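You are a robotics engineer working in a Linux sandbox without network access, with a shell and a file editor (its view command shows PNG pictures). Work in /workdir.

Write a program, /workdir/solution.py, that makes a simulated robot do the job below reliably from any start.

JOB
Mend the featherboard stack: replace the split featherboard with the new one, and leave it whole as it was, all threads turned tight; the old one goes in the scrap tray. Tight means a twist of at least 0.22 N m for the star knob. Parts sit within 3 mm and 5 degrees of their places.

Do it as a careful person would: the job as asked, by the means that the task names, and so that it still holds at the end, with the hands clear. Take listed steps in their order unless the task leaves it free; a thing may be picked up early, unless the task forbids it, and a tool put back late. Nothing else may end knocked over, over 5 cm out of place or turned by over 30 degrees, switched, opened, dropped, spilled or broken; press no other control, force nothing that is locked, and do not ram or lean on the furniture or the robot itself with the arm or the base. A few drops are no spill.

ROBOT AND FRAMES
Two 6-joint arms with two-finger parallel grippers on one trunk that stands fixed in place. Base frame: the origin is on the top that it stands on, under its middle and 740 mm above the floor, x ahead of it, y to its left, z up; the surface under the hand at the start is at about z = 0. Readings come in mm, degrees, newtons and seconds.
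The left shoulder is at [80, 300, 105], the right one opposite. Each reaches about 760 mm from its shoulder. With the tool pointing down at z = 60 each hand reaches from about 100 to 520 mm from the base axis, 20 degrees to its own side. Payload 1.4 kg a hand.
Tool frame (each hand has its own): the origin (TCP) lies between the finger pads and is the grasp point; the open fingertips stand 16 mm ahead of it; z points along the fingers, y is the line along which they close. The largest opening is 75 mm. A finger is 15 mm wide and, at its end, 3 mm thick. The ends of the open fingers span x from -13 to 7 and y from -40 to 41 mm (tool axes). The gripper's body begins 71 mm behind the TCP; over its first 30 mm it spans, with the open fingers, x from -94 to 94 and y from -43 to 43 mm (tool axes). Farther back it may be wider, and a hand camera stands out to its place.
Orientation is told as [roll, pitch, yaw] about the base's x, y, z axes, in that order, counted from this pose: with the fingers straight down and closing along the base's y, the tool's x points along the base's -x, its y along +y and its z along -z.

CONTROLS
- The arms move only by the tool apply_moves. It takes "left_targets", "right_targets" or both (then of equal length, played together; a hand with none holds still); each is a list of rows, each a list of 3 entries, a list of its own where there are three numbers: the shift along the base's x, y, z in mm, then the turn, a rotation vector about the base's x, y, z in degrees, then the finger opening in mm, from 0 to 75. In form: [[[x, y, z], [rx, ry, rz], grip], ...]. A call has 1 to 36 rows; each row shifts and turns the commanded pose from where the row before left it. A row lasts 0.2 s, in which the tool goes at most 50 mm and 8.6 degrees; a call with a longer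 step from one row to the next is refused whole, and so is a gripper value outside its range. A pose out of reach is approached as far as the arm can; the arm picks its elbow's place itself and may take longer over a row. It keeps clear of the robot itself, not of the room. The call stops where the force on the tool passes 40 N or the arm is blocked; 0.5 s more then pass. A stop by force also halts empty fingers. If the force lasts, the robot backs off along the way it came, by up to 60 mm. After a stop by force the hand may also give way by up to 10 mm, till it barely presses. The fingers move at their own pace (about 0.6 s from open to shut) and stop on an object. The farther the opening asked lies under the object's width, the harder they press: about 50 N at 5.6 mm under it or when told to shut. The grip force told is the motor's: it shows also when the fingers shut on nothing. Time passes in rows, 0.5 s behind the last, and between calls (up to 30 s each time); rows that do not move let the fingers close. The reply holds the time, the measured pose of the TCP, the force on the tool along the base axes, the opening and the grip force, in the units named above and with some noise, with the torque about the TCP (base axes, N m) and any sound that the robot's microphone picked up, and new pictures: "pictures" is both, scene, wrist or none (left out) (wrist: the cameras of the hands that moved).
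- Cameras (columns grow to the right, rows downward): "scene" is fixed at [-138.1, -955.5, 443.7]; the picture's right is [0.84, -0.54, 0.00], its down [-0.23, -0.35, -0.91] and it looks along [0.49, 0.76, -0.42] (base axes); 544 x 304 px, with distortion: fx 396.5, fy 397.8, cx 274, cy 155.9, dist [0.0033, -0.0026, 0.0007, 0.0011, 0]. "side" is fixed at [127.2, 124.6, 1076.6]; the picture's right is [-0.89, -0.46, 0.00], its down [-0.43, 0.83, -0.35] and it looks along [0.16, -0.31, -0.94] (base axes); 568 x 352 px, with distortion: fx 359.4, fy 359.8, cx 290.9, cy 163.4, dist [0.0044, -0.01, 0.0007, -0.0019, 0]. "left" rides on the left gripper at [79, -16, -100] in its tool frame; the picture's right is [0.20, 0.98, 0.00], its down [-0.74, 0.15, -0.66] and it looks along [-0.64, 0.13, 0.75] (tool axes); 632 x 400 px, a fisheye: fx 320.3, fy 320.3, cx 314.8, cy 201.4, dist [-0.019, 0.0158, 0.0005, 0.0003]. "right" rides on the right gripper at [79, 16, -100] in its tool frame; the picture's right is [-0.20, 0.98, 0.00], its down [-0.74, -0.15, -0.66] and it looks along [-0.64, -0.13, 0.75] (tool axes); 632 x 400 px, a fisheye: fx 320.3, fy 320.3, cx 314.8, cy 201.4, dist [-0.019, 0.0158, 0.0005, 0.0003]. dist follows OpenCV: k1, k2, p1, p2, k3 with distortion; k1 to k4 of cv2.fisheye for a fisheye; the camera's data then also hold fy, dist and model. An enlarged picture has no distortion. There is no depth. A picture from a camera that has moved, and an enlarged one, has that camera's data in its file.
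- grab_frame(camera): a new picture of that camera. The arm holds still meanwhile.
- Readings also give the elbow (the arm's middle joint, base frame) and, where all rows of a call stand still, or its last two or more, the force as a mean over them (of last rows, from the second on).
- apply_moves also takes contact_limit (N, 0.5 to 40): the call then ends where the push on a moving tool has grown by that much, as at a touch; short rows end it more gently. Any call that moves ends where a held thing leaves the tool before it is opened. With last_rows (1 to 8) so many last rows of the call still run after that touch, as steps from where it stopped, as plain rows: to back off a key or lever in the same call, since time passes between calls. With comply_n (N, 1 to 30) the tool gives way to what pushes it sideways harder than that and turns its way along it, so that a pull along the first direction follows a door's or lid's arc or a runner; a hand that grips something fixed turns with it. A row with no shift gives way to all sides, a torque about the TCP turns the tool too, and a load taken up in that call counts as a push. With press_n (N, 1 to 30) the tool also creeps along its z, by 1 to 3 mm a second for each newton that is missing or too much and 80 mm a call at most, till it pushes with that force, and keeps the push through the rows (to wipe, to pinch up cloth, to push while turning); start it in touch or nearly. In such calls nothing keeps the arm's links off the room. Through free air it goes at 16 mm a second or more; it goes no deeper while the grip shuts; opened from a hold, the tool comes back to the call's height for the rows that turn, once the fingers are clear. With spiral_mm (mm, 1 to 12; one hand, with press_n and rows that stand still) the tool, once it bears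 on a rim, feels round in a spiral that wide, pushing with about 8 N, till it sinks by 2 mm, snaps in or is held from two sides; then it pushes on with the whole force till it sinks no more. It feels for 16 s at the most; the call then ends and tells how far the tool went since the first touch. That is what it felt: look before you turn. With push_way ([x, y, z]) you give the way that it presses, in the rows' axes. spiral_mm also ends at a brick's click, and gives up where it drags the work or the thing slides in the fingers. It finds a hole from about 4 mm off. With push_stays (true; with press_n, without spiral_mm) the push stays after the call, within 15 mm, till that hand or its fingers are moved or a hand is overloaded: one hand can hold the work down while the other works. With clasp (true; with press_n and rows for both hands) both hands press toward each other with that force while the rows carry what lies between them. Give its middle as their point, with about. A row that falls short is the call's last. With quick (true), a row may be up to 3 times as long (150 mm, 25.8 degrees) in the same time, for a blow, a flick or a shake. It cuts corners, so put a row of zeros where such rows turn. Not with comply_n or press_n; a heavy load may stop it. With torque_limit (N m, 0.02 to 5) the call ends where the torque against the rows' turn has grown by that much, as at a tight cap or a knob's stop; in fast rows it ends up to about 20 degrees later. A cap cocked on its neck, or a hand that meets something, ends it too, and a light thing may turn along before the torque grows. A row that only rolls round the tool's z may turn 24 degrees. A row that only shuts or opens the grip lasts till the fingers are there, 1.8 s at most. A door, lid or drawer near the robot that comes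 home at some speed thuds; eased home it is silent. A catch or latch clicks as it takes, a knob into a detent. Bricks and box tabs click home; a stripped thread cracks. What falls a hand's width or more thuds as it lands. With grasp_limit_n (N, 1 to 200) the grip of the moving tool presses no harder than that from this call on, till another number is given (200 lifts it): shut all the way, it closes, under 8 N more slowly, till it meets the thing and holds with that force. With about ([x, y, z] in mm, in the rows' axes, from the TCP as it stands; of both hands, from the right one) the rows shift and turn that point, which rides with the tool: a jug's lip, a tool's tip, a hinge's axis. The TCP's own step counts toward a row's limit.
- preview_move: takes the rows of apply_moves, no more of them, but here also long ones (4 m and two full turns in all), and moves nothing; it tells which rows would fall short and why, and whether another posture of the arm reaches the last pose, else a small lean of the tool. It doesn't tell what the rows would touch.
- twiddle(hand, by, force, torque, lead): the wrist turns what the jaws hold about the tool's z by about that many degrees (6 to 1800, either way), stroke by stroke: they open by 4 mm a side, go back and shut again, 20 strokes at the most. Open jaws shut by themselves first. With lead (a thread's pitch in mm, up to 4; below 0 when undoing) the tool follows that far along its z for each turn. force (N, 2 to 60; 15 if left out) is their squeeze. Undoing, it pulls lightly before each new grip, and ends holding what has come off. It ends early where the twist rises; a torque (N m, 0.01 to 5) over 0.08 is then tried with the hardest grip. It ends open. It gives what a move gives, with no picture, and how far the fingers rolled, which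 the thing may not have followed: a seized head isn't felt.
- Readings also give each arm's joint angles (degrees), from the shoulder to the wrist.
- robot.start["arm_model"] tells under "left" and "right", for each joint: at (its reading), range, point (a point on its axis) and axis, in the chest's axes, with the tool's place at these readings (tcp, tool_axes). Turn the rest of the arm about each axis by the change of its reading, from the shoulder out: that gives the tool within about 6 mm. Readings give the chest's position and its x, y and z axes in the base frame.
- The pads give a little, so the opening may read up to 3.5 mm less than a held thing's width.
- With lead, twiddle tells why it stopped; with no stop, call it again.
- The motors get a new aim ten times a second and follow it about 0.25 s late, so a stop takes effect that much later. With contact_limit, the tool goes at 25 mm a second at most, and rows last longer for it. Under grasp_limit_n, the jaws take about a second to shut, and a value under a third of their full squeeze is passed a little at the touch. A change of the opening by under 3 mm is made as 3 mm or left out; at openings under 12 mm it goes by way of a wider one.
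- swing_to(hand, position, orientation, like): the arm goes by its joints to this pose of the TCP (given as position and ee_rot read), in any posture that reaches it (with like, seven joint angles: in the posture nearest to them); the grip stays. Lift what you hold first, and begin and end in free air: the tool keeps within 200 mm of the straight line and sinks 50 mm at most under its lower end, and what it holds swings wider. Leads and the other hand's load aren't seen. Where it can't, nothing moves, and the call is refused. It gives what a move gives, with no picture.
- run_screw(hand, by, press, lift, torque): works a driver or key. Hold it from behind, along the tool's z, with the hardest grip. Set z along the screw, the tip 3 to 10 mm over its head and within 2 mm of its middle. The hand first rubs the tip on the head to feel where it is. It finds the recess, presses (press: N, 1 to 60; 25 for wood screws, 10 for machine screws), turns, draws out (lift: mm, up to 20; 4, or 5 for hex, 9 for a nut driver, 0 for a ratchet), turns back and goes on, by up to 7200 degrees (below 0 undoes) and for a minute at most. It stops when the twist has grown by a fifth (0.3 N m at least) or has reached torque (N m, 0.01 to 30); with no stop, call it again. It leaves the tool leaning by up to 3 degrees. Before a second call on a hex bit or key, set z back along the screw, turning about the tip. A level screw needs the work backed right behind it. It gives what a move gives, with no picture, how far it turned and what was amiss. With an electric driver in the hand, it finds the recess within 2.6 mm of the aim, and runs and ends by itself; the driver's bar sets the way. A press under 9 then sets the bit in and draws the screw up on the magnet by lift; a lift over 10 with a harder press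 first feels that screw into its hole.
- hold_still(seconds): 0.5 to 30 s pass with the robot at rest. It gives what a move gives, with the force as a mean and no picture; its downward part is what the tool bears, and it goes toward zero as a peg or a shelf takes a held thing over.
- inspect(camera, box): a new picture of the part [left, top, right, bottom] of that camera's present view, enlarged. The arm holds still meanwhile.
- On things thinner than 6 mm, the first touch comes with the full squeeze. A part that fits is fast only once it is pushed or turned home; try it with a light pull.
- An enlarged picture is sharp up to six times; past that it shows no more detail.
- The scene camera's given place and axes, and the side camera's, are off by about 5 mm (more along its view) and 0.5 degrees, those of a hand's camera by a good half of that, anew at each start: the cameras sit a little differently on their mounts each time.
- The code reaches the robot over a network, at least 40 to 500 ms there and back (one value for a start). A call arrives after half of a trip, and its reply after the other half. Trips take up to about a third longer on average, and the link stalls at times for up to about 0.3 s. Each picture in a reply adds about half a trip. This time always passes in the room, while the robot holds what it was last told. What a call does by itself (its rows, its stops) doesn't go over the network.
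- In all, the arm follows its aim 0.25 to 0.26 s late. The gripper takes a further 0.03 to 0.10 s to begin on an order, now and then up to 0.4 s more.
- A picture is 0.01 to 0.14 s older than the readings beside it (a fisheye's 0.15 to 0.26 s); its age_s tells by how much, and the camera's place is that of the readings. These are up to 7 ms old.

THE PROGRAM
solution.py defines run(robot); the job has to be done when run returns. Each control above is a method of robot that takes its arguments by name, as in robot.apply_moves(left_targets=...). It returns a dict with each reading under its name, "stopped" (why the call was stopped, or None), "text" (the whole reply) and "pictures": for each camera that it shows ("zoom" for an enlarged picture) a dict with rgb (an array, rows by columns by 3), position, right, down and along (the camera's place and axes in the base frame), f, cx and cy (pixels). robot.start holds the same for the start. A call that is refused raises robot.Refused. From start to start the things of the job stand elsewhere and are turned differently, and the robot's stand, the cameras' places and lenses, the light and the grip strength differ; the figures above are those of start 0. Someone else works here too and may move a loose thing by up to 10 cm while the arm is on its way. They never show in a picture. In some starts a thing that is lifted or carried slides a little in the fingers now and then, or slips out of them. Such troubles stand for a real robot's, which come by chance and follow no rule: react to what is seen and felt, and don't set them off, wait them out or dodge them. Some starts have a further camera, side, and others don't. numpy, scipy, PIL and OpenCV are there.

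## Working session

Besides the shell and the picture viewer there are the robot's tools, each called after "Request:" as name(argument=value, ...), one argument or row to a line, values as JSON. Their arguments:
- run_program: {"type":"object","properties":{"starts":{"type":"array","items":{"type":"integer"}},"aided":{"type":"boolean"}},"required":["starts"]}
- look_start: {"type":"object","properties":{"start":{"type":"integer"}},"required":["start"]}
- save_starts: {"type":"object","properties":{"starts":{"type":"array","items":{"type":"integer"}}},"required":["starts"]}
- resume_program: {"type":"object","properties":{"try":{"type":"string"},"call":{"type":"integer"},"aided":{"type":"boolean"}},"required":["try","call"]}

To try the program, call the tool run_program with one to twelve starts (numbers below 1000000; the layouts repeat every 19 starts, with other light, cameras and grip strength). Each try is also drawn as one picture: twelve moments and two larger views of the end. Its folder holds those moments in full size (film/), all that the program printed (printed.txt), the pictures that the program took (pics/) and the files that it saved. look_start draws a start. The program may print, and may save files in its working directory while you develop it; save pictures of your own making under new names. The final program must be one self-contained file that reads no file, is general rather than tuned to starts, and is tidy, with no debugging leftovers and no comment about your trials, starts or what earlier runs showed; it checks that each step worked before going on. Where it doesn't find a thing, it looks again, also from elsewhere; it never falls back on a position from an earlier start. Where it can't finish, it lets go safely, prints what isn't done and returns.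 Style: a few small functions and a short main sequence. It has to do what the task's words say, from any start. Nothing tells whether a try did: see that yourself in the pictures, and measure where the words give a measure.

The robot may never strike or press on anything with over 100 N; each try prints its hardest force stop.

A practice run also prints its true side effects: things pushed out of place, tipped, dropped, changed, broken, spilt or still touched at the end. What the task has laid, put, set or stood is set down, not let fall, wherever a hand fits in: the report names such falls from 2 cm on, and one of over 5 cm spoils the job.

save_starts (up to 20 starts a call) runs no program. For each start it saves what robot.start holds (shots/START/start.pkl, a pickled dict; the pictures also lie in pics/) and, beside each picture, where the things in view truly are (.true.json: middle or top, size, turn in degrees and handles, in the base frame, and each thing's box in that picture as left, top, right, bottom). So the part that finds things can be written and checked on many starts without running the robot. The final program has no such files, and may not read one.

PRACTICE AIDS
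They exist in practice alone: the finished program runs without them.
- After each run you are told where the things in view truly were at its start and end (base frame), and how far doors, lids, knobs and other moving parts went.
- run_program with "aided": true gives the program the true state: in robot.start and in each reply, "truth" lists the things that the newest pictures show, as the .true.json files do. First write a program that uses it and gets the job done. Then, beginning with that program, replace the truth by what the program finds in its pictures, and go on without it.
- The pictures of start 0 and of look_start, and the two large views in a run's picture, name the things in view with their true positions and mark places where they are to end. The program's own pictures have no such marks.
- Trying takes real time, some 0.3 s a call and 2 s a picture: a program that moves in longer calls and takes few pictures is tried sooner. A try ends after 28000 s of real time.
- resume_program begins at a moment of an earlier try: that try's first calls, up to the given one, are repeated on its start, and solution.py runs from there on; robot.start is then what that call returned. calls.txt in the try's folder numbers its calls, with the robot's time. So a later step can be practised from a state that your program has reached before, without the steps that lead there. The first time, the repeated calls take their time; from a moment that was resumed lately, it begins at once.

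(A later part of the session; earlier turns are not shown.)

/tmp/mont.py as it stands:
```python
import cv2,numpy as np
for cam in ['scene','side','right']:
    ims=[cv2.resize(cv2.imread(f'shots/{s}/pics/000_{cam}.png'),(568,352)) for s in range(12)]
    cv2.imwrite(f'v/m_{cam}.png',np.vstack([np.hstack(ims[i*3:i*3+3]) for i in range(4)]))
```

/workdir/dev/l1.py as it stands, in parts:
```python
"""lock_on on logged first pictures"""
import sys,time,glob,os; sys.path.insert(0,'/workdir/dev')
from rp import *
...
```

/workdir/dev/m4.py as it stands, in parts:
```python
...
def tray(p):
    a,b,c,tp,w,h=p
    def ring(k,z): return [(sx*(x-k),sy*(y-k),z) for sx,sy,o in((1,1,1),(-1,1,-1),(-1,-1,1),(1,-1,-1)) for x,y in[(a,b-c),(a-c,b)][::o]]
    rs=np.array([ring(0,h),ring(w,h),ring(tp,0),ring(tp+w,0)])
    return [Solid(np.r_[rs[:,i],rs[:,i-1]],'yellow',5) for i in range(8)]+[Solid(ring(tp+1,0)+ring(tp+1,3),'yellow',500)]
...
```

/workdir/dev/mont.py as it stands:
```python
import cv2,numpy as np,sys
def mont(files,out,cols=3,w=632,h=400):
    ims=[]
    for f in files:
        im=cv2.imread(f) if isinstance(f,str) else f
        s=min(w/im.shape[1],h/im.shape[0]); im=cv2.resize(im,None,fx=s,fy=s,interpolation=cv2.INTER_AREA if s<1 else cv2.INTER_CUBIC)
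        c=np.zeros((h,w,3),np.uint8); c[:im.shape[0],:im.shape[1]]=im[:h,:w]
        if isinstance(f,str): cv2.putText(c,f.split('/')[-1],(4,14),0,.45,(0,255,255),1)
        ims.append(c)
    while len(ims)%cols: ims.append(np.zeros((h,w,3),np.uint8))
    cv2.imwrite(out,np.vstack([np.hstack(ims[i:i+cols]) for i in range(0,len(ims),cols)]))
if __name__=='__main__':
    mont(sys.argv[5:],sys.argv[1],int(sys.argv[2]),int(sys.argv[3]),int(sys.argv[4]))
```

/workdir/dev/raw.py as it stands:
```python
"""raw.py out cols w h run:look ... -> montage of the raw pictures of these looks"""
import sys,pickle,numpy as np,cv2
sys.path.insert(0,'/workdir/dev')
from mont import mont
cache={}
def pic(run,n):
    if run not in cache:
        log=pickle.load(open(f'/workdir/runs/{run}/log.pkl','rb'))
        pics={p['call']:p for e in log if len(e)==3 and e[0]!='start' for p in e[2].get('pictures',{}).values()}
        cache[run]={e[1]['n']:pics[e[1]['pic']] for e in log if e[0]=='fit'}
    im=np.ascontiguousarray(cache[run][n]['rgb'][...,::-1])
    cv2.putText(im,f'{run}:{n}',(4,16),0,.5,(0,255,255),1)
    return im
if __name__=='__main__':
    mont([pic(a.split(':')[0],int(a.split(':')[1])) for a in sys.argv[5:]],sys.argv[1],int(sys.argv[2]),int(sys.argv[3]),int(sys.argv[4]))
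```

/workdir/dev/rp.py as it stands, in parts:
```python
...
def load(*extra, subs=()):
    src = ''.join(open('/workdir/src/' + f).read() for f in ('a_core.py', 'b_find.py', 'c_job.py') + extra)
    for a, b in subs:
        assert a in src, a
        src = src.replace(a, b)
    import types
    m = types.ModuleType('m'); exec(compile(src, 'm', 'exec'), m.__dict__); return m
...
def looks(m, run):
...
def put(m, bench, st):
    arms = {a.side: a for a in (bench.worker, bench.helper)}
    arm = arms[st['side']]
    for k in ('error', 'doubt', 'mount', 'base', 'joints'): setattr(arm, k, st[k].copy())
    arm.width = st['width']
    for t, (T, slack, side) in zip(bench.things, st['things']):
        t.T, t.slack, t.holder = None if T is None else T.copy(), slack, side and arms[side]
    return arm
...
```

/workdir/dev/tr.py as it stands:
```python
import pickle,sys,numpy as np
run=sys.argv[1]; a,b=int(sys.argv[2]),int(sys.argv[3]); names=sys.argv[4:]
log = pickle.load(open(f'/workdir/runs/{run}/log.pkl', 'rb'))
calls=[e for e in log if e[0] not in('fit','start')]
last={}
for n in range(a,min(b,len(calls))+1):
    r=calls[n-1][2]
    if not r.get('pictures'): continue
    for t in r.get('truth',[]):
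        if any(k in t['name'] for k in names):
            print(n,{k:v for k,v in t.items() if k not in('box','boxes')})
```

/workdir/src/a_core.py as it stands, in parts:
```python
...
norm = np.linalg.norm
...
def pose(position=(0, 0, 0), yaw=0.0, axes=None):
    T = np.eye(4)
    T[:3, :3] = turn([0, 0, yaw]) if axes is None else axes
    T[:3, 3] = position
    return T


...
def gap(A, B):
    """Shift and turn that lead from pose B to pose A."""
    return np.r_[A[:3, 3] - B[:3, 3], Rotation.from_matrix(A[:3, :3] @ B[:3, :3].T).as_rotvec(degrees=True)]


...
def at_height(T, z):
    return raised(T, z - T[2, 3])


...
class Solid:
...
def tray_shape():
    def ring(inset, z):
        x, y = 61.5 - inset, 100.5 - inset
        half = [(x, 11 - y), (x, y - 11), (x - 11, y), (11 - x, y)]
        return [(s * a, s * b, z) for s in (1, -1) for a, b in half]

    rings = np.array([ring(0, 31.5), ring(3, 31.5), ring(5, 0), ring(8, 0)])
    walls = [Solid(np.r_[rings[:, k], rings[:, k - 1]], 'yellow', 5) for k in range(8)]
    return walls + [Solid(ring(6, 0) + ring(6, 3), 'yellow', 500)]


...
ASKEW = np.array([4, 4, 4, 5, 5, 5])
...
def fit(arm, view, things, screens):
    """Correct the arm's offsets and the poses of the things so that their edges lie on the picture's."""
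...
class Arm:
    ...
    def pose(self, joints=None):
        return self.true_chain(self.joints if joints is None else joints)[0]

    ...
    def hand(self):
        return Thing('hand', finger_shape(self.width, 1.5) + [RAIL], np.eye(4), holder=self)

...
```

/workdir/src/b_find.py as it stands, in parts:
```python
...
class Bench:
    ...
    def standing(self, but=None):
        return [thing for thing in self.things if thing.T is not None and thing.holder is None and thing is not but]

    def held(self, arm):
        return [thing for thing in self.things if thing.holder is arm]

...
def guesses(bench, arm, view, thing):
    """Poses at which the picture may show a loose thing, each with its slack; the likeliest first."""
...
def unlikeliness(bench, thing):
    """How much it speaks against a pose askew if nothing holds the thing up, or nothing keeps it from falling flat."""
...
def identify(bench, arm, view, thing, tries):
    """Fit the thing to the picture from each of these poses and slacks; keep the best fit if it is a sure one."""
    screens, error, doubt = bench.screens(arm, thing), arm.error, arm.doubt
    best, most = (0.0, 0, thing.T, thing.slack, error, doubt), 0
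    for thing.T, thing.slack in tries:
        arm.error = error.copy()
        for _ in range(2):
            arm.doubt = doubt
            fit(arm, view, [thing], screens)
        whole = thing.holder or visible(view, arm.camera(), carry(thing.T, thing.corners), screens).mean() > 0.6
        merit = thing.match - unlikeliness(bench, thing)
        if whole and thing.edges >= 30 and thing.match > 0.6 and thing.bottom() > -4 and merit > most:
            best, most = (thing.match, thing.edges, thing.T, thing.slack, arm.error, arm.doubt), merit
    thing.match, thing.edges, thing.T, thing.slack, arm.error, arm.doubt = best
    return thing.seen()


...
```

View /workdir/runs/024_start24/film.png

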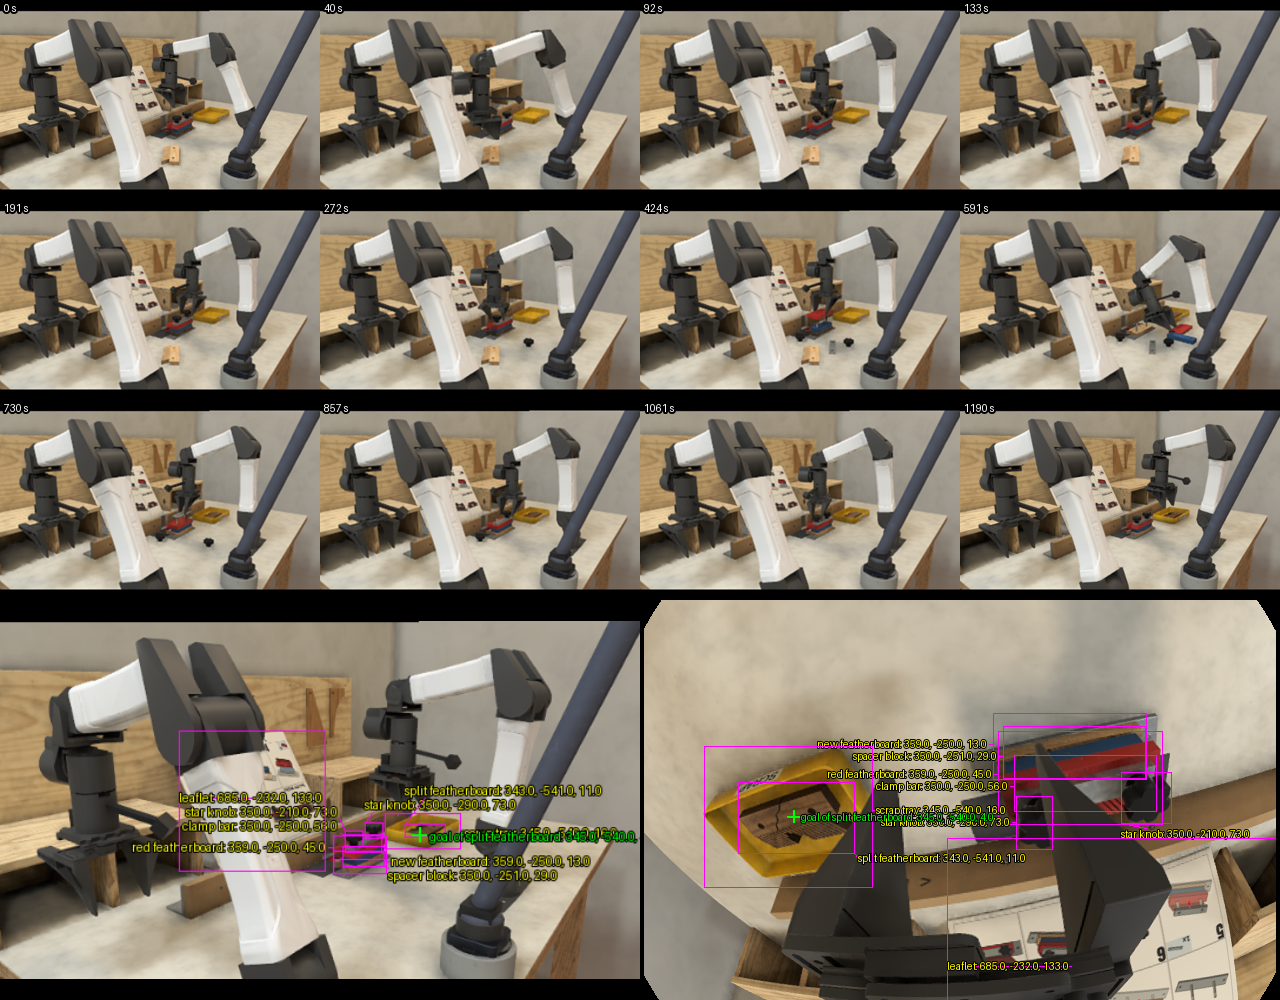

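```bash
cd /workdir; for r in 15 25 1; do echo == $r; grep -v "^  look" runs/024_start$r/dbg.txt | grep -n "identify\|regrasp\|hand_over\|drag\|^!\|STOPPED\|tighten\|call " | cut -c1-150; done; cat > /tmp/a.py <<'E'
import sys,time; sys.path.insert(0,'/workdir/dev')
from rp import *
m=load(subs=[("        merit = thing.match - unlikeliness(bench, thing)\n","        merit = thing.match - unlikeliness(bench, thing)\n        print('   ',thing.slack is ASKEW,np.r_[thing.T[:3,3],Rotation.from_matrix(thing.T[:3,:3]).as_euler('xyz',degrees=True)],round(thing.match,2),thing.edges,round(merit,2),whole)\n")])
np.set_printoptions(suppress=True,precision=1,linewidth=200)
for bench,e,view in looks(m,'024_start24'):
    if e['n'] in (7,8):
        arm=put(m,bench,e['post']); th=bench.new; th.T=None
        print(e['n']); m.identify(bench,arm,view,th,m.guesses(bench,arm,view,th))
E
python3 /tmp/a.py 2>/dev/null
```

```text
== 15
3:  identify scrap tray 2 True 0.87/71 (-4.3 -291.6 -0.0 0.0 0.0 180.0)  
4:  identify scrap tray 1 True 0.71/96 (-8.5 -290.4 -0.0 0.0 0.0 178.9)  
7:  identify new featherboard 0 False 0.00/0 None  
8:  identify new featherboard 12 False 0.00/0 None  
9:  identify new featherboard 6 True 0.68/38 (17.7 245.1 41.4 176.0 58.0 -10.6)  ASKEW
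19:  identify star knob 5 True 0.91/58 (-0.2 39.6 88.2 -1.8 -0.6 -18.6) (1.0 -0.2 -2.2 0.5 1.5 18.6) ASKEW
44:  identify split featherboard 12 True 0.69/159 (-3.2 -289.3 11.9 -3.6 -27.8 -178.6)  ASKEW
45:  identify split featherboard 10 True 0.75/168 (2.3 -291.4 4.8 -0.0 2.2 -179.7)  ASKEW
48:  identify new featherboard 13 False 0.00/0 None  
49:  identify new featherboard 9 True 0.93/222 (30.4 280.7 -0.0 0.0 0.0 174.9)  
54:> hand_over new featherboard (30.4 280.7 -0.0 0.0 0.0 174.9) c257 t512.2
56:  identify new featherboard 9 False 0.00/0 None  
57:  identify new featherboard 10 False 0.00/0 None  
58:  identify new featherboard 15 True 0.93/196 (29.6 280.6 -0.0 0.0 0.0 174.7)  
59:> regrasp new featherboard (29.6 280.6 -0.0 0.0 0.0 174.7) c267 t538.2
64:< regrasp (-99.8 260.5 0.0 0.0 0.0 150.1) c286
66:  identify new featherboard 13 True 0.92/186 (-98.2 263.1 0.0 0.0 0.0 150.1)  
67:  identify new featherboard 12 True 0.87/190 (-98.1 263.0 0.0 0.0 0.0 150.1)  
74:  identify new featherboard 1 True 0.90/154 (-0.3 0.6 6.1 -0.0 0.2 -0.4) (-0.0 0.1 0.1 -0.0 0.2 -0.0) 
81:  identify spacer 1 True 0.99/149 (-0.0 -0.6 20.0 -0.2 0.1 -0.2) (-0.0 -0.0 -0.0 -0.2 0.1 -0.0) 
88:  identify red featherboard 1 True 0.90/146 (-0.3 0.3 38.3 -0.1 0.2 0.1) (-0.0 -0.1 0.3 -0.1 0.2 0.0) 
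95:  identify clamp bar 1 True 0.95/133 (0.3 -0.5 52.9 -0.6 -0.1 -0.3) (-0.1 -0.4 0.9 -0.6 -0.1 -0.1) 
101:  tighten True 0.68 z 60.0 c478
103:  identify star knob 3 True 0.87/83 (-0.1 -39.9 59.8 0.0 0.0 38.5) (-0.0 0.0 -0.0 -0.0 -0.0 -179.4) 
109:  tighten True 0.63 z 60.0 c568
111:  identify star knob 3 True 0.82/90 (-0.0 40.0 59.9 0.0 0.0 -13.0) (0.0 -0.0 0.0 0.0 0.0 -59.7) 
113:> retighten star knob (-0.1 -40.0 59.8 0.0 0.0 38.6) c571 t1150.7
114:  tighten True 0.69 z 59.8 c580
116:  identify star knob 3 True 0.75/87 (0.0 -40.0 59.7 0.0 0.0 -28.7) (-0.0 0.1 -0.1 0.0 0.0 -60.1) 
== 25
3:  identify scrap tray 0 False 0.00/0 None  
4:  identify scrap tray 0 False 0.00/0 None  
5:  identify scrap tray 2 True 0.85/86 (-6.0 -288.8 0.0 0.0 0.0 -179.9)  
6:  identify scrap tray 1 False 0.00/0 None  
7:  identify scrap tray 1 True 0.70/90 (-5.4 -288.5 0.0 0.0 0.0 -179.9)  
10:  identify new featherboard 9 False 0.00/0 None  
11:  identify new featherboard 11 True 0.94/186 (-62.9 174.7 0.0 0.0 0.0 63.9)  
21:  identify star knob 5 True 0.90/59 (-2.7 36.2 81.7 -0.8 1.5 -11.9) (-0.2 0.2 0.4 -0.6 -0.3 0.8) ASKEW
51:  identify new featherboard 1 True 0.94/140 (-0.2 0.1 6.3 0.1 -0.0 0.0) (0.0 0.1 0.3 0.1 -0.0 -0.0) 
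58:  identify spacer 1 True 0.99/144 (0.2 0.7 20.1 0.1 -0.0 -0.1) (0.0 0.0 0.1 0.1 -0.0 -0.0) 
65:  identify red featherboard 1 True 0.97/148 (0.6 0.7 38.1 0.1 -0.2 0.1) (0.1 0.1 0.1 0.1 -0.2 -0.0) 
72:  identify clamp bar 1 True 0.98/119 (0.6 -0.5 52.8 0.0 0.2 0.0) (0.1 0.2 0.8 0.0 0.2 -0.0) 
78:  tighten True 0.58 z 60.0 c469
80:  identify star knob 3 True 0.77/86 (-0.1 -40.0 58.8 0.0 0.0 -19.9) (-0.0 0.0 0.0 0.0 0.0 120.3) 
86:  tighten True 0.6 z 61.1 c563
88:  identify star knob 3 True 0.82/84 (-0.1 40.0 59.5 0.0 0.0 -17.7) (-0.0 0.0 -0.1 -0.0 -0.0 -179.5) 
90:> retighten star knob (-0.3 -40.2 58.8 0.0 0.0 -20.0) c566 t1175.3
91:  tighten True 0.57 z 58.8 c575
93:  identify star knob 3 True 0.71/83 (-0.0 -40.0 59.2 0.0 0.0 32.7) (0.0 -0.0 0.1 0.0 0.0 60.0) 
== 1
3:  identify scrap tray 2 False 0.00/0 None  
4:  identify scrap tray 1 True 0.74/90 (-5.0 -289.6 0.0 0.0 0.0 1.2)  
7:  identify new featherboard 1 False 0.00/0 None  
8:  identify new featherboard 10 True 0.85/228 (-83.2 -13.3 -0.0 0.0 0.0 -171.0)  
9:  identify new featherboard 14 True 0.87/190 (-82.3 -12.7 -0.0 0.0 0.0 -171.2)  
14:  identify star knob 5 True 0.65/63 (-3.0 -40.4 84.1 0.2 0.7 -8.4) (0.0 -0.2 -0.7 0.1 -0.2 8.1) ASKEW
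44:  identify split featherboard 9 True 0.91/195 (-13.9 -291.9 5.2 0.1 1.3 1.4)  ASKEW
45:  identify split featherboard 14 True 0.92/183 (-14.1 -290.7 3.6 -0.2 -0.2 1.2)  ASKEW
55:  identify new featherboard 1 True 0.88/152 (0.1 0.9 6.3 0.0 0.0 -0.3) (0.0 0.2 0.3 0.0 0.0 -0.0) 
62:  identify spacer 1 True 0.99/143 (0.2 0.7 19.9 -0.1 -0.1 -0.4) (0.0 -0.0 -0.1 -0.1 -0.1 0.0) 
69:  identify red featherboard 1 True 0.90/155 (0.1 -0.8 38.2 -0.1 0.1 -0.1) (-0.0 -0.1 0.2 -0.1 0.1 -0.0) 
76:  identify clamp bar 1 True 0.94/129 (0.3 -0.0 53.5 -0.6 0.2 0.1) (0.1 0.1 1.5 -0.6 0.2 0.0) 
82:  tighten True 0.55 z 60.3 c446
84:  identify star knob 3 True 0.82/88 (-0.1 -39.9 59.1 0.0 0.0 -34.3) (-0.0 0.0 0.0 0.0 0.0 120.9) 
90:  tighten True 0.57 z 61.1 c538
92:  identify star knob 3 True 0.78/90 (-0.0 40.0 59.2 0.0 0.0 40.6) (0.0 0.0 -0.0 0.0 0.0 0.1) 
94:> retighten star knob (-0.1 -40.1 59.1 0.0 0.0 -34.1) c541 t989.9
95:  tighten True 0.6 z 59.1 c549
97:  identify star knob 3 True 0.69/88 (-0.0 -40.0 59.5 0.0 0.0 22.7) (-0.0 -0.2 0.2 0.0 0.0 59.9) 
7
    False [ -92.5  227.6    0.     0.     0.  -147. ] 0.35 155 0.35 True
    False [-104.6  214.5   -0.     0.     0.    32.5] 0.53 191 0.53 True
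    True [ -88.7  221.7    1.4   -1.6    1.5 -146.8] 0.36 160 0.14 True
    True [-105.2  214.2    2.1    1.5    0.8   32.9] 0.85 156 0.63 True
    False [-104.9  213.9   14.   180.     0.    33.1] 0.26 94 0.26 True
    True [-103.7  211.7   17.2 -176.9    1.6   33.2] 0.45 69 0.23 True
    False [ -91.2  225.1   14.   180.     0.  -151.7] 0.2 89 0.2 True
    True [ -91.5  223.4   17.7 -179.3    4.6 -148.4] 0.35 89 0.13 True
    True [ -92.1  217.3   13.9   -2.9  -19.6 -145.5] 0.35 181 -0.02 True
    False [-111.4  206.6   20.  -142.5  -90.     0. ] 0.11 47 0.11 True
8
    False [-103.   213.8    0.     0.     0.    32.6] 0.62 230 0.62 True
    True [-104.6  213.8    3.7    1.     0.7   32.8] 0.87 227 0.65 True
    False [ -89.2  225.4   14.   180.     0.  -147.6] 0.51 127 0.51 True
    True [ -88.4  222.9   16.1  176.8   -1.1 -146.6] 0.56 131 0.34 True
    False [ -90.   226.8   -0.     0.     0.  -147.6] 0.43 225 0.43 True
    False [-104.5  215.9   14.   180.     0.    32.5] 0.63 123 0.63 True
    True [ -90.8  226.4    2.    -3.1   -0.7 -146.6] 0.43 222 0.21 True
    True [-104.3  213.6   17.4 -178.8    0.7   32.8] 0.69 127 0.47 True
    True [ -97.2  220.1   33.9  173.8   30.2 -149.2] 0.29 122 0.07 True
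    False [-120.3  203.4   20.  -147.5  -90.     0. ] 0.49 109 0.49 True
    False [-94.1 219.9  20.   32.  -90.    0. ] 0.29 171 0.29 True
    False [-94.6 219.1  38.  154.4  90.    0. ] 0.14 167 0.14 True
    False [-112.5  211.5   38.   -17.1   90.     0. ] 0.21 101 0.21 True
```

```bash
cd /workdir; grep -A3 "> set_down" runs/024_start*/dbg.txt | grep look | sed 's/.*start\([0-9]*\).*look \([0-9]*\).*moved ([^)]*)/\1 \2/' | awk 'NR%2==0' | cut -c1-150; python3 dev/raw.py v/a.png 4 395 250 024_start15:{5,6,7,8,9} 024_start25:{5,6,7,8,9,10,11} 024_start24:{5,6,7,8}
```

```text
1 13 [st 0.83/124] [tray 0.86/22] [new 0.75/88] [knob 0.80/85 (-1.1 -0.9 0.0 -0.2)]
1 17 [new 0.83/95] [knob 0.84/83 (0.0 -1.1 0.0 0.2)]
1 23 [new 0.53/96] [bar 0.86/166] [knob 0.97/36 (-1.0 0.3 0.0 0.5)]
1 29 [st 0.85/132] [old 0.35/20] [red 0.85/183]
1 35 [st 0.64/73] [old 1.00/21] [new 0.97/30] [sp 0.88/176 (-0.3 -1.4 0.0 0.1)] [red 0.71/41] [knob 0.85/41]
1 42 [tray 0.67/55] [old 0.51/196]
15 13 [st 0.88/103] [tray 0.87/23] [old 0.83/23] [knob 0.81/83]
15 17 [new 0.35/68] [knob 0.84/86 (-0.6 -1.2 0.0 -0.6)]
15 23 [bar 0.80/168 (1.3 1.2 0.0 -0.5)]
15 29 [st 0.49/41] [old 1.00/20] [sp 1.00/15] [red 0.84/196] [bar 0.93/88] [knob 0.55/22]
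15 35 [st 0.58/154] [old 0.98/64] [sp 0.95/177] [bar 0.73/167] [knob 0.93/75]
15 42 [tray 0.63/59] [old 0.44/197]
15 55 [new 0.86/206] [bar 0.70/60 (-0.3 -1.1 0.0 0.5)] [knob 0.89/27]
24 12 [new 0.28/18] [knob 0.87/85 (-0.6 -1.3 0.0 0.0)]
24 16 [st 0.84/141] [new 0.96/45] [red 0.63/30] [knob 0.81/84]
24 22 [st 0.43/42] [old 0.76/17] [new 0.71/76] [bar 0.80/161] [knob 0.85/54]
24 28 [red 0.85/190]
24 34 [st 0.59/106] [old 0.86/84] [sp 0.97/176] [red 0.82/105] [bar 0.88/32] [knob 0.48/27]
24 45 [tray 0.62/52 (-2.3 2.4 0.0 0.2)] [old 0.81/192]
24 61 [sp 0.97/181 (-0.4 -1.7 0.0 -0.2)] [bar 0.75/91 (0.5 -2.0 0.0 -0.3)] [knob 0.74/23 (0.7 2.1 0.0 0.5)]
25 15 [tray 0.26/34] [knob 0.87/84]
25 19 [new 0.65/92] [knob 0.82/87]
25 25 [st 0.90/29] [bar 0.87/160]
25 31 [red 0.91/185] [knob 0.92/76]
25 37 [st 0.81/73] [old 1.00/15] [sp 0.95/175] [red 0.86/58] [bar 0.93/45]
25 44 [tray 0.65/54 (-2.4 2.6 0.0 -0.1)] [old 0.89/183] [knob 0.79/24]
```

View /workdir/v/a.png

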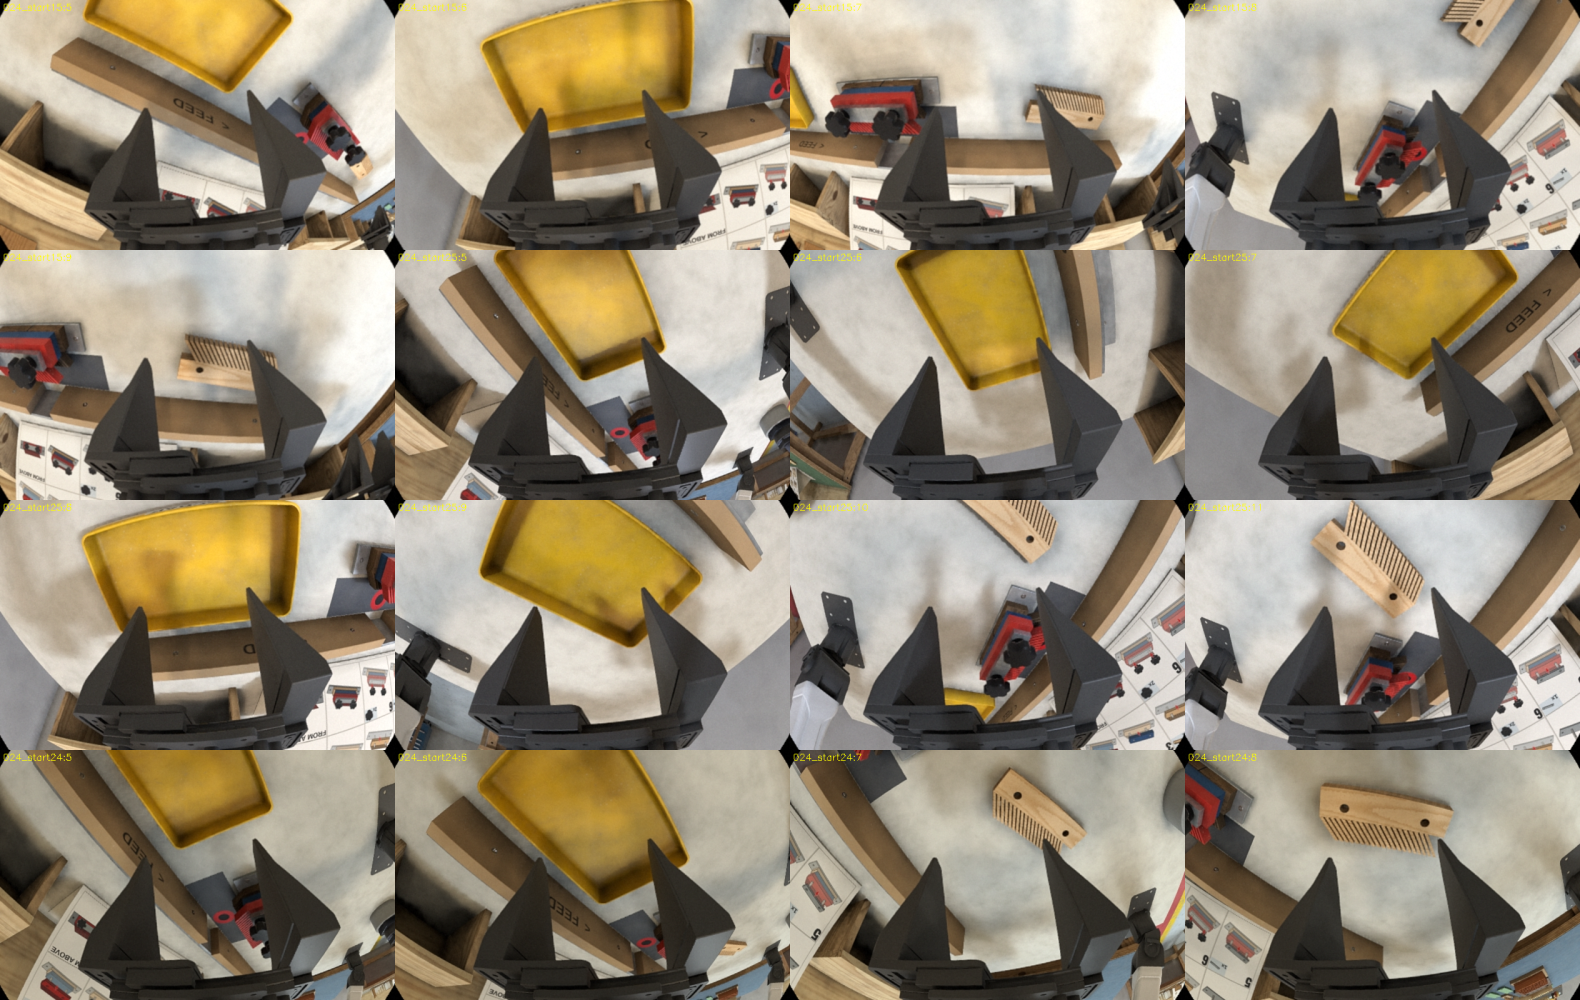

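```bash
cd /workdir; cat > dev/k1.py <<'E'
"""sequential replay of the looks with other drift models: match statistics"""
import sys,time; sys.path.insert(0,'/workdir/dev')
from rp import *
m=load()
np.set_printoptions(suppress=True,precision=2,linewidth=200)
V={'now':(0.3,0,0),'z':(0.3,0.003,0.008),'zz':(0.3,0.005,0.015),'j':(0.8,0,0),'jz':(0.6,0.003,0.008)}
for name in sys.argv[1].split(','):
    cap,kxy,kz=V[name]; out=[]
    for run in sys.argv[2:]:
        err=None
        for bench,e,view in looks(m,run):
            if e['pre']['side']!='right': continue
            arm=put(m,bench,e['pre'])
            if err is None: last,lastp=arm.joints,arm.pose()
            else: arm.error,arm.doubt=err.copy(),dbt.copy()
            d=m.norm(m.gap(arm.pose(),lastp)[:3]); drift=np.minimum(0.06+0.02*np.abs(arm.joints-last),cap)
            arm.doubt=arm.doubt+np.diag(np.r_[drift,0.2+kxy*d,0.2+kxy*d,0.2+kz*d]**2); last,lastp=arm.joints,arm.pose()
            things=bench.standing()+bench.held(arm)
            m.fit(arm,view,things,[arm.hand()]); err,dbt=arm.error,arm.doubt
            for t in things:
                if t.edges>=(150 if t is bench.station else 60) and t.holder is None: out.append((t.name if t.slack.max()>1 or t is bench.station else 'seated',t.match))
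    print(name,' | '.join(f"{k[:7]} {np.mean(v):.3f} <.6:{np.sum(v<.6)}/{len(v)}" for k in sorted({o[0] for o in out}) for v in [np.array([o[1] for o in out if o[0]==k])]),flush=True)
E
R="024_start1 024_start15 024_start24 024_start25"; (python3 dev/k1.py now,z,zz $R > /tmp/o1 2>&1 &) ; python3 dev/k1.py j,jz $R; sleep 45; cat /tmp/o1
```

```text
j clamp b 0.870 <.6:0/68 | new fea 0.763 <.6:4/45 | red fea 0.900 <.6:0/41 | scrap t 0.814 <.6:0/13 | seated 0.893 <.6:3/210 | spacer 0.922 <.6:1/43 | split f 0.696 <.6:2/5 | star kn 0.856 <.6:1/103 | station 0.831 <.6:2/214
jz clamp b 0.869 <.6:0/68 | new fea 0.762 <.6:4/45 | red fea 0.900 <.6:0/41 | scrap t 0.822 <.6:1/13 | seated 0.893 <.6:3/210 | spacer 0.921 <.6:1/43 | split f 0.679 <.6:2/5 | star kn 0.857 <.6:1/103 | station 0.832 <.6:2/214
now clamp b 0.868 <.6:0/68 | new fea 0.762 <.6:4/45 | red fea 0.900 <.6:0/41 | scrap t 0.819 <.6:0/13 | seated 0.892 <.6:3/210 | spacer 0.921 <.6:1/43 | split f 0.693 <.6:2/5 | star kn 0.859 <.6:0/103 | station 0.830 <.6:2/214
z clamp b 0.870 <.6:0/68 | new fea 0.759 <.6:4/45 | red fea 0.897 <.6:0/41 | scrap t 0.814 <.6:0/13 | seated 0.892 <.6:3/210 | spacer 0.922 <.6:1/43 | split f 0.750 <.6:1/5 | star kn 0.849 <.6:3/102 | station 0.831 <.6:2/213
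```

```bash
cd /workdir; python3 - <<'E'
import sys; sys.path.insert(0,'dev')
import cv2
from mont import mont
fs=['024_start15/look042.jpg','024_start1/look042.jpg','024_start24/look045.jpg','024_start24/look008i.jpg']
ims=[cv2.imread('runs/'+f) for f in fs]; print([i.shape for i in ims])
mont(ims,'v/a.png',2,700,600)
E
grep "look 4[0-3] " runs/024_start15/dbg.txt runs/024_start1/dbg.txt | cut -c1-200; python3 dev/tr.py 024_start15 236 250 split | tail -3
```

```text
[(632, 632, 3), (632, 632, 3), (632, 632, 3), (400, 632, 3)]
runs/024_start15/dbg.txt:  look 40 c242 r (-7.0 -291.2 62.3 -90.1 -0.1 0.4) moved (0.9 0.0 -0.2) [st 0.38/47] [tray 0.94/64] [*old 0.84/178]
runs/024_start15/dbg.txt:  look 41 c244 r (-6.0 -291.9 61.7 -90.1 0.2 0.1) moved (-0.2 0.1 -0.2) [tray 0.67/57 (2.6 -0.9 0.0 -0.2)] [*old 0.77/171]
runs/024_start15/dbg.txt:  look 42 c249 r (-7.9 -290.8 59.4 -89.9 0.1 -0.0) moved (0.0 0.2 -0.4) [tray 0.63/59] [old 0.44/197]
runs/024_start15/dbg.txt:  look 43 c251 r (3.3 -292.4 132.8 -104.9 0.2 0.0) moved (0.2 -0.8 -0.6) [st 0.00/15] [tray 0.92/90 (-0.4 3.4 0.0 -0.2)] [red 0.94/47 (1.5 0.8 0.0 -0.0)]
runs/024_start1/dbg.txt:  look 40 c241 r (-7.0 -288.9 60.2 -88.9 -0.2 -0.3) moved (0.8 1.2 -1.2) [st 0.45/49] [tray 0.75/64 (2.9 -1.8 0.0 0.5)] [*old 0.89/169]
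runs/024_start1/dbg.txt:  look 41 c243 r (-4.2 -292.1 60.6 -88.5 -0.1 -0.1) moved (0.3 0.2 -0.2) [st 0.69/16] [tray 0.63/57 (1.2 -1.5 0.0 -1.3)] [*old 0.84/173]
runs/024_start1/dbg.txt:  look 42 c248 r (-4.5 -290.8 56.6 -88.5 0.2 -0.1) moved (-0.0 0.0 -0.4) [tray 0.67/55] [old 0.51/196]
runs/024_start1/dbg.txt:  look 43 c250 r (-13.7 -291.3 133.9 -110.2 0.3 -0.1) moved (0.2 -0.4 -0.6) [st 0.00/18] [tray 0.86/87 (-0.4 4.0 0.0 -0.6)] [bar 0.90/121]
242 {'name': 'split featherboard', 'centre': [343.0, -492.0, 46.0], 'size': [130.0, 58.0, 14.0], 'yaw': 90.0, 'tilt': 1, 'foot_top_z': [38.0, 54.0]}
244 {'name': 'split featherboard', 'centre': [344.0, -493.0, 46.0], 'size': [130.0, 58.0, 14.0], 'yaw': 90.0, 'tilt': 1, 'foot_top_z': [38.0, 54.0]}
249 {'name': 'split featherboard', 'centre': [343.0, -493.0, 11.0], 'size': [130.0, 58.0, 14.0], 'yaw': 90.0, 'tilt': 0, 'foot_top_z': [4.0, 18.0]}
```

View /workdir/v/a.png

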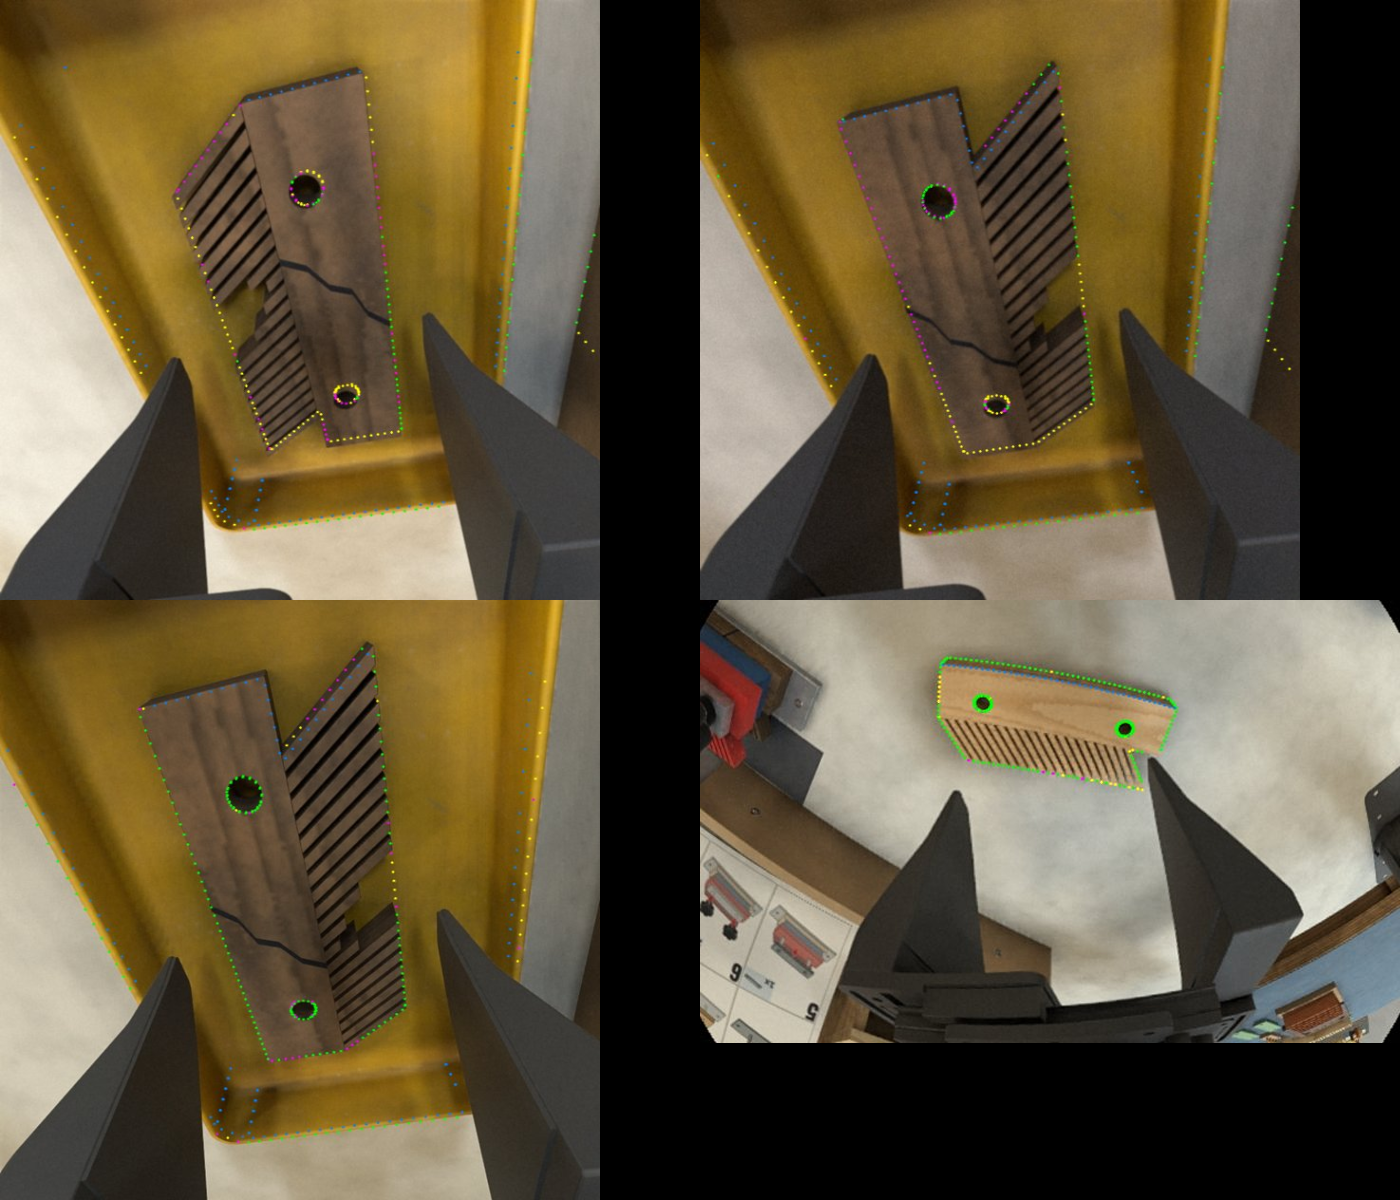

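```bash
cd /workdir; python3 dev/tr.py 024_start15 249 249 tray; cat > /tmp/a.py <<'E'
import sys,time; sys.path.insert(0,'/workdir/dev')
from rp import *
np.set_printoptions(suppress=True,precision=1,linewidth=200)
m0=load()
data=[]
for run in '024_start1 024_start15 024_start24 024_start25 021_start22 021_start26 021_start20'.split():
    for bench,e,view in looks(m0,run):
        st=e['post']
        if st['side']=='right' and st['things'][1][0] is not None:
            arm=put(m0,bench,st)
            if m0.norm(arm.pose()[:2,3]-bench.tray.T[:2,3])<110: data.append((bench,e,view))
print(len(data))
def trial(hx,hy,h,c=11):
    m=load(subs=[("61.5 - inset, 100.5 - inset",f"{hx} - inset, {hy} - inset"),("ring(0, 31.5), ring(3, 31.5)",f"ring(0, {h}), ring(3, {h})"),("ring(6, 3)","ring(6, 4)")])
    sol=m.tray_shape(); out=[]; old=[]
    for bench,e,view in data:
        arm=put(m0,bench,e['pre']); arm.doubt=arm.doubt+np.diag(np.r_[[.2]*6,.2,.2,.2]**2)
        bench.tray.solids=sol
        if bench.tray.T is None: continue
        if bench.split.holder is None and abs(bench.split.T[2,3]-3)<1.2: bench.split.T=m0.at_height(bench.split.T,4)
        m0.fit(arm,view,bench.standing()+bench.held(arm),[arm.hand()])
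        if bench.tray.edges>30: out.append(bench.tray.match)
        if bench.split.holder is None and bench.split.edges>150: old.append(bench.split.match)
    print(hx,hy,h,round(np.mean(out),3),len(out),(np.array(old)*100).round(),flush=True)
for a in [(61.5,100.5,31.5),(62.5,100.5,31.5),(63.5,100.5,31.5),(62.5,102,31.5),(62.5,102,33),(61.5,100.5,33),(61,100,34)]: trial(*a)
E
python3 /tmp/a.py
```

```text
249 {'name': 'scrap tray', 'top': [345.0, -490.0, 4.0], 'size': [194.0, 119.0], 'yaw': -90.0}
249 {'name': 'scrap tray', 'centre': [345.0, -490.0, 16.0], 'size': [200.0, 125.0, 32.0], 'yaw': -90.0, 'tilt': 0, 'foot_top_z': [0.0, 32.0]}
27Traceback (most recent call last):
  File "/tmp/a.py", line 25, in <module>
    for a in [(61.5,100.5,31.5),(62.5,100.5,31.5),(63.5,100.5,31.5),(62.5,102,31.5),(62.5,102,33),(61.5,100.5,33),(61,100,34)]: trial(*a)
                                                                                                                                ~~~~~^^^^
  File "/tmp/a.py", line 20, in trial
    if bench.split.holder is None and abs(bench.split.T[2,3]-3)<1.2: bench.split.T=m0.at_height(bench.split.T,4)
                                          ~~~~~~~~~~~~~^^^^^
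TypeError: 'NoneType' object is not subscriptable
```

```bash
cd /workdir; python3 - <<'E'
s=open('/tmp/a.py').read()
s=s.replace("if bench.split.holder is None and abs","if bench.split.T is not None and bench.split.holder is None and abs").replace("if bench.split.holder is None and bench.split.edges>150","if bench.split.T is not None and bench.split.holder is None and bench.split.edges>150")
s=s.replace("[(61.5,100.5,31.5),(62.5,100.5,31.5),(63.5,100.5,31.5),(62.5,102,31.5),(62.5,102,33),(61.5,100.5,33),(61,100,34)]","[(61.5,100.5,31.5),(62.5,100,32),(62.5,100,31),(63.5,101,31),(63.5,101,32),(64.5,102,31)]")
open('/tmp/a.py','w').write(s)
E
python3 /tmp/a.py
```

```text
27
61.5 100.5 31.5 0.812 27 [85. 75. 86. 92. 86. 71. 68.]
62.5 100 32 0.887 27 [85. 74. 85. 89. 86. 71. 68.]
62.5 100 31 0.916 27 [87. 79. 84. 92. 86. 73. 68.]
63.5 101 31 0.828 27 [72. 62. 85. 92. 86. 71. 67.]
63.5 101 32 0.785 27 [85. 51. 85. 92. 86. 72. 68.]
64.5 102 31 0.679 27 [85. 76. 85. 92. 86. 71. 68.]
```

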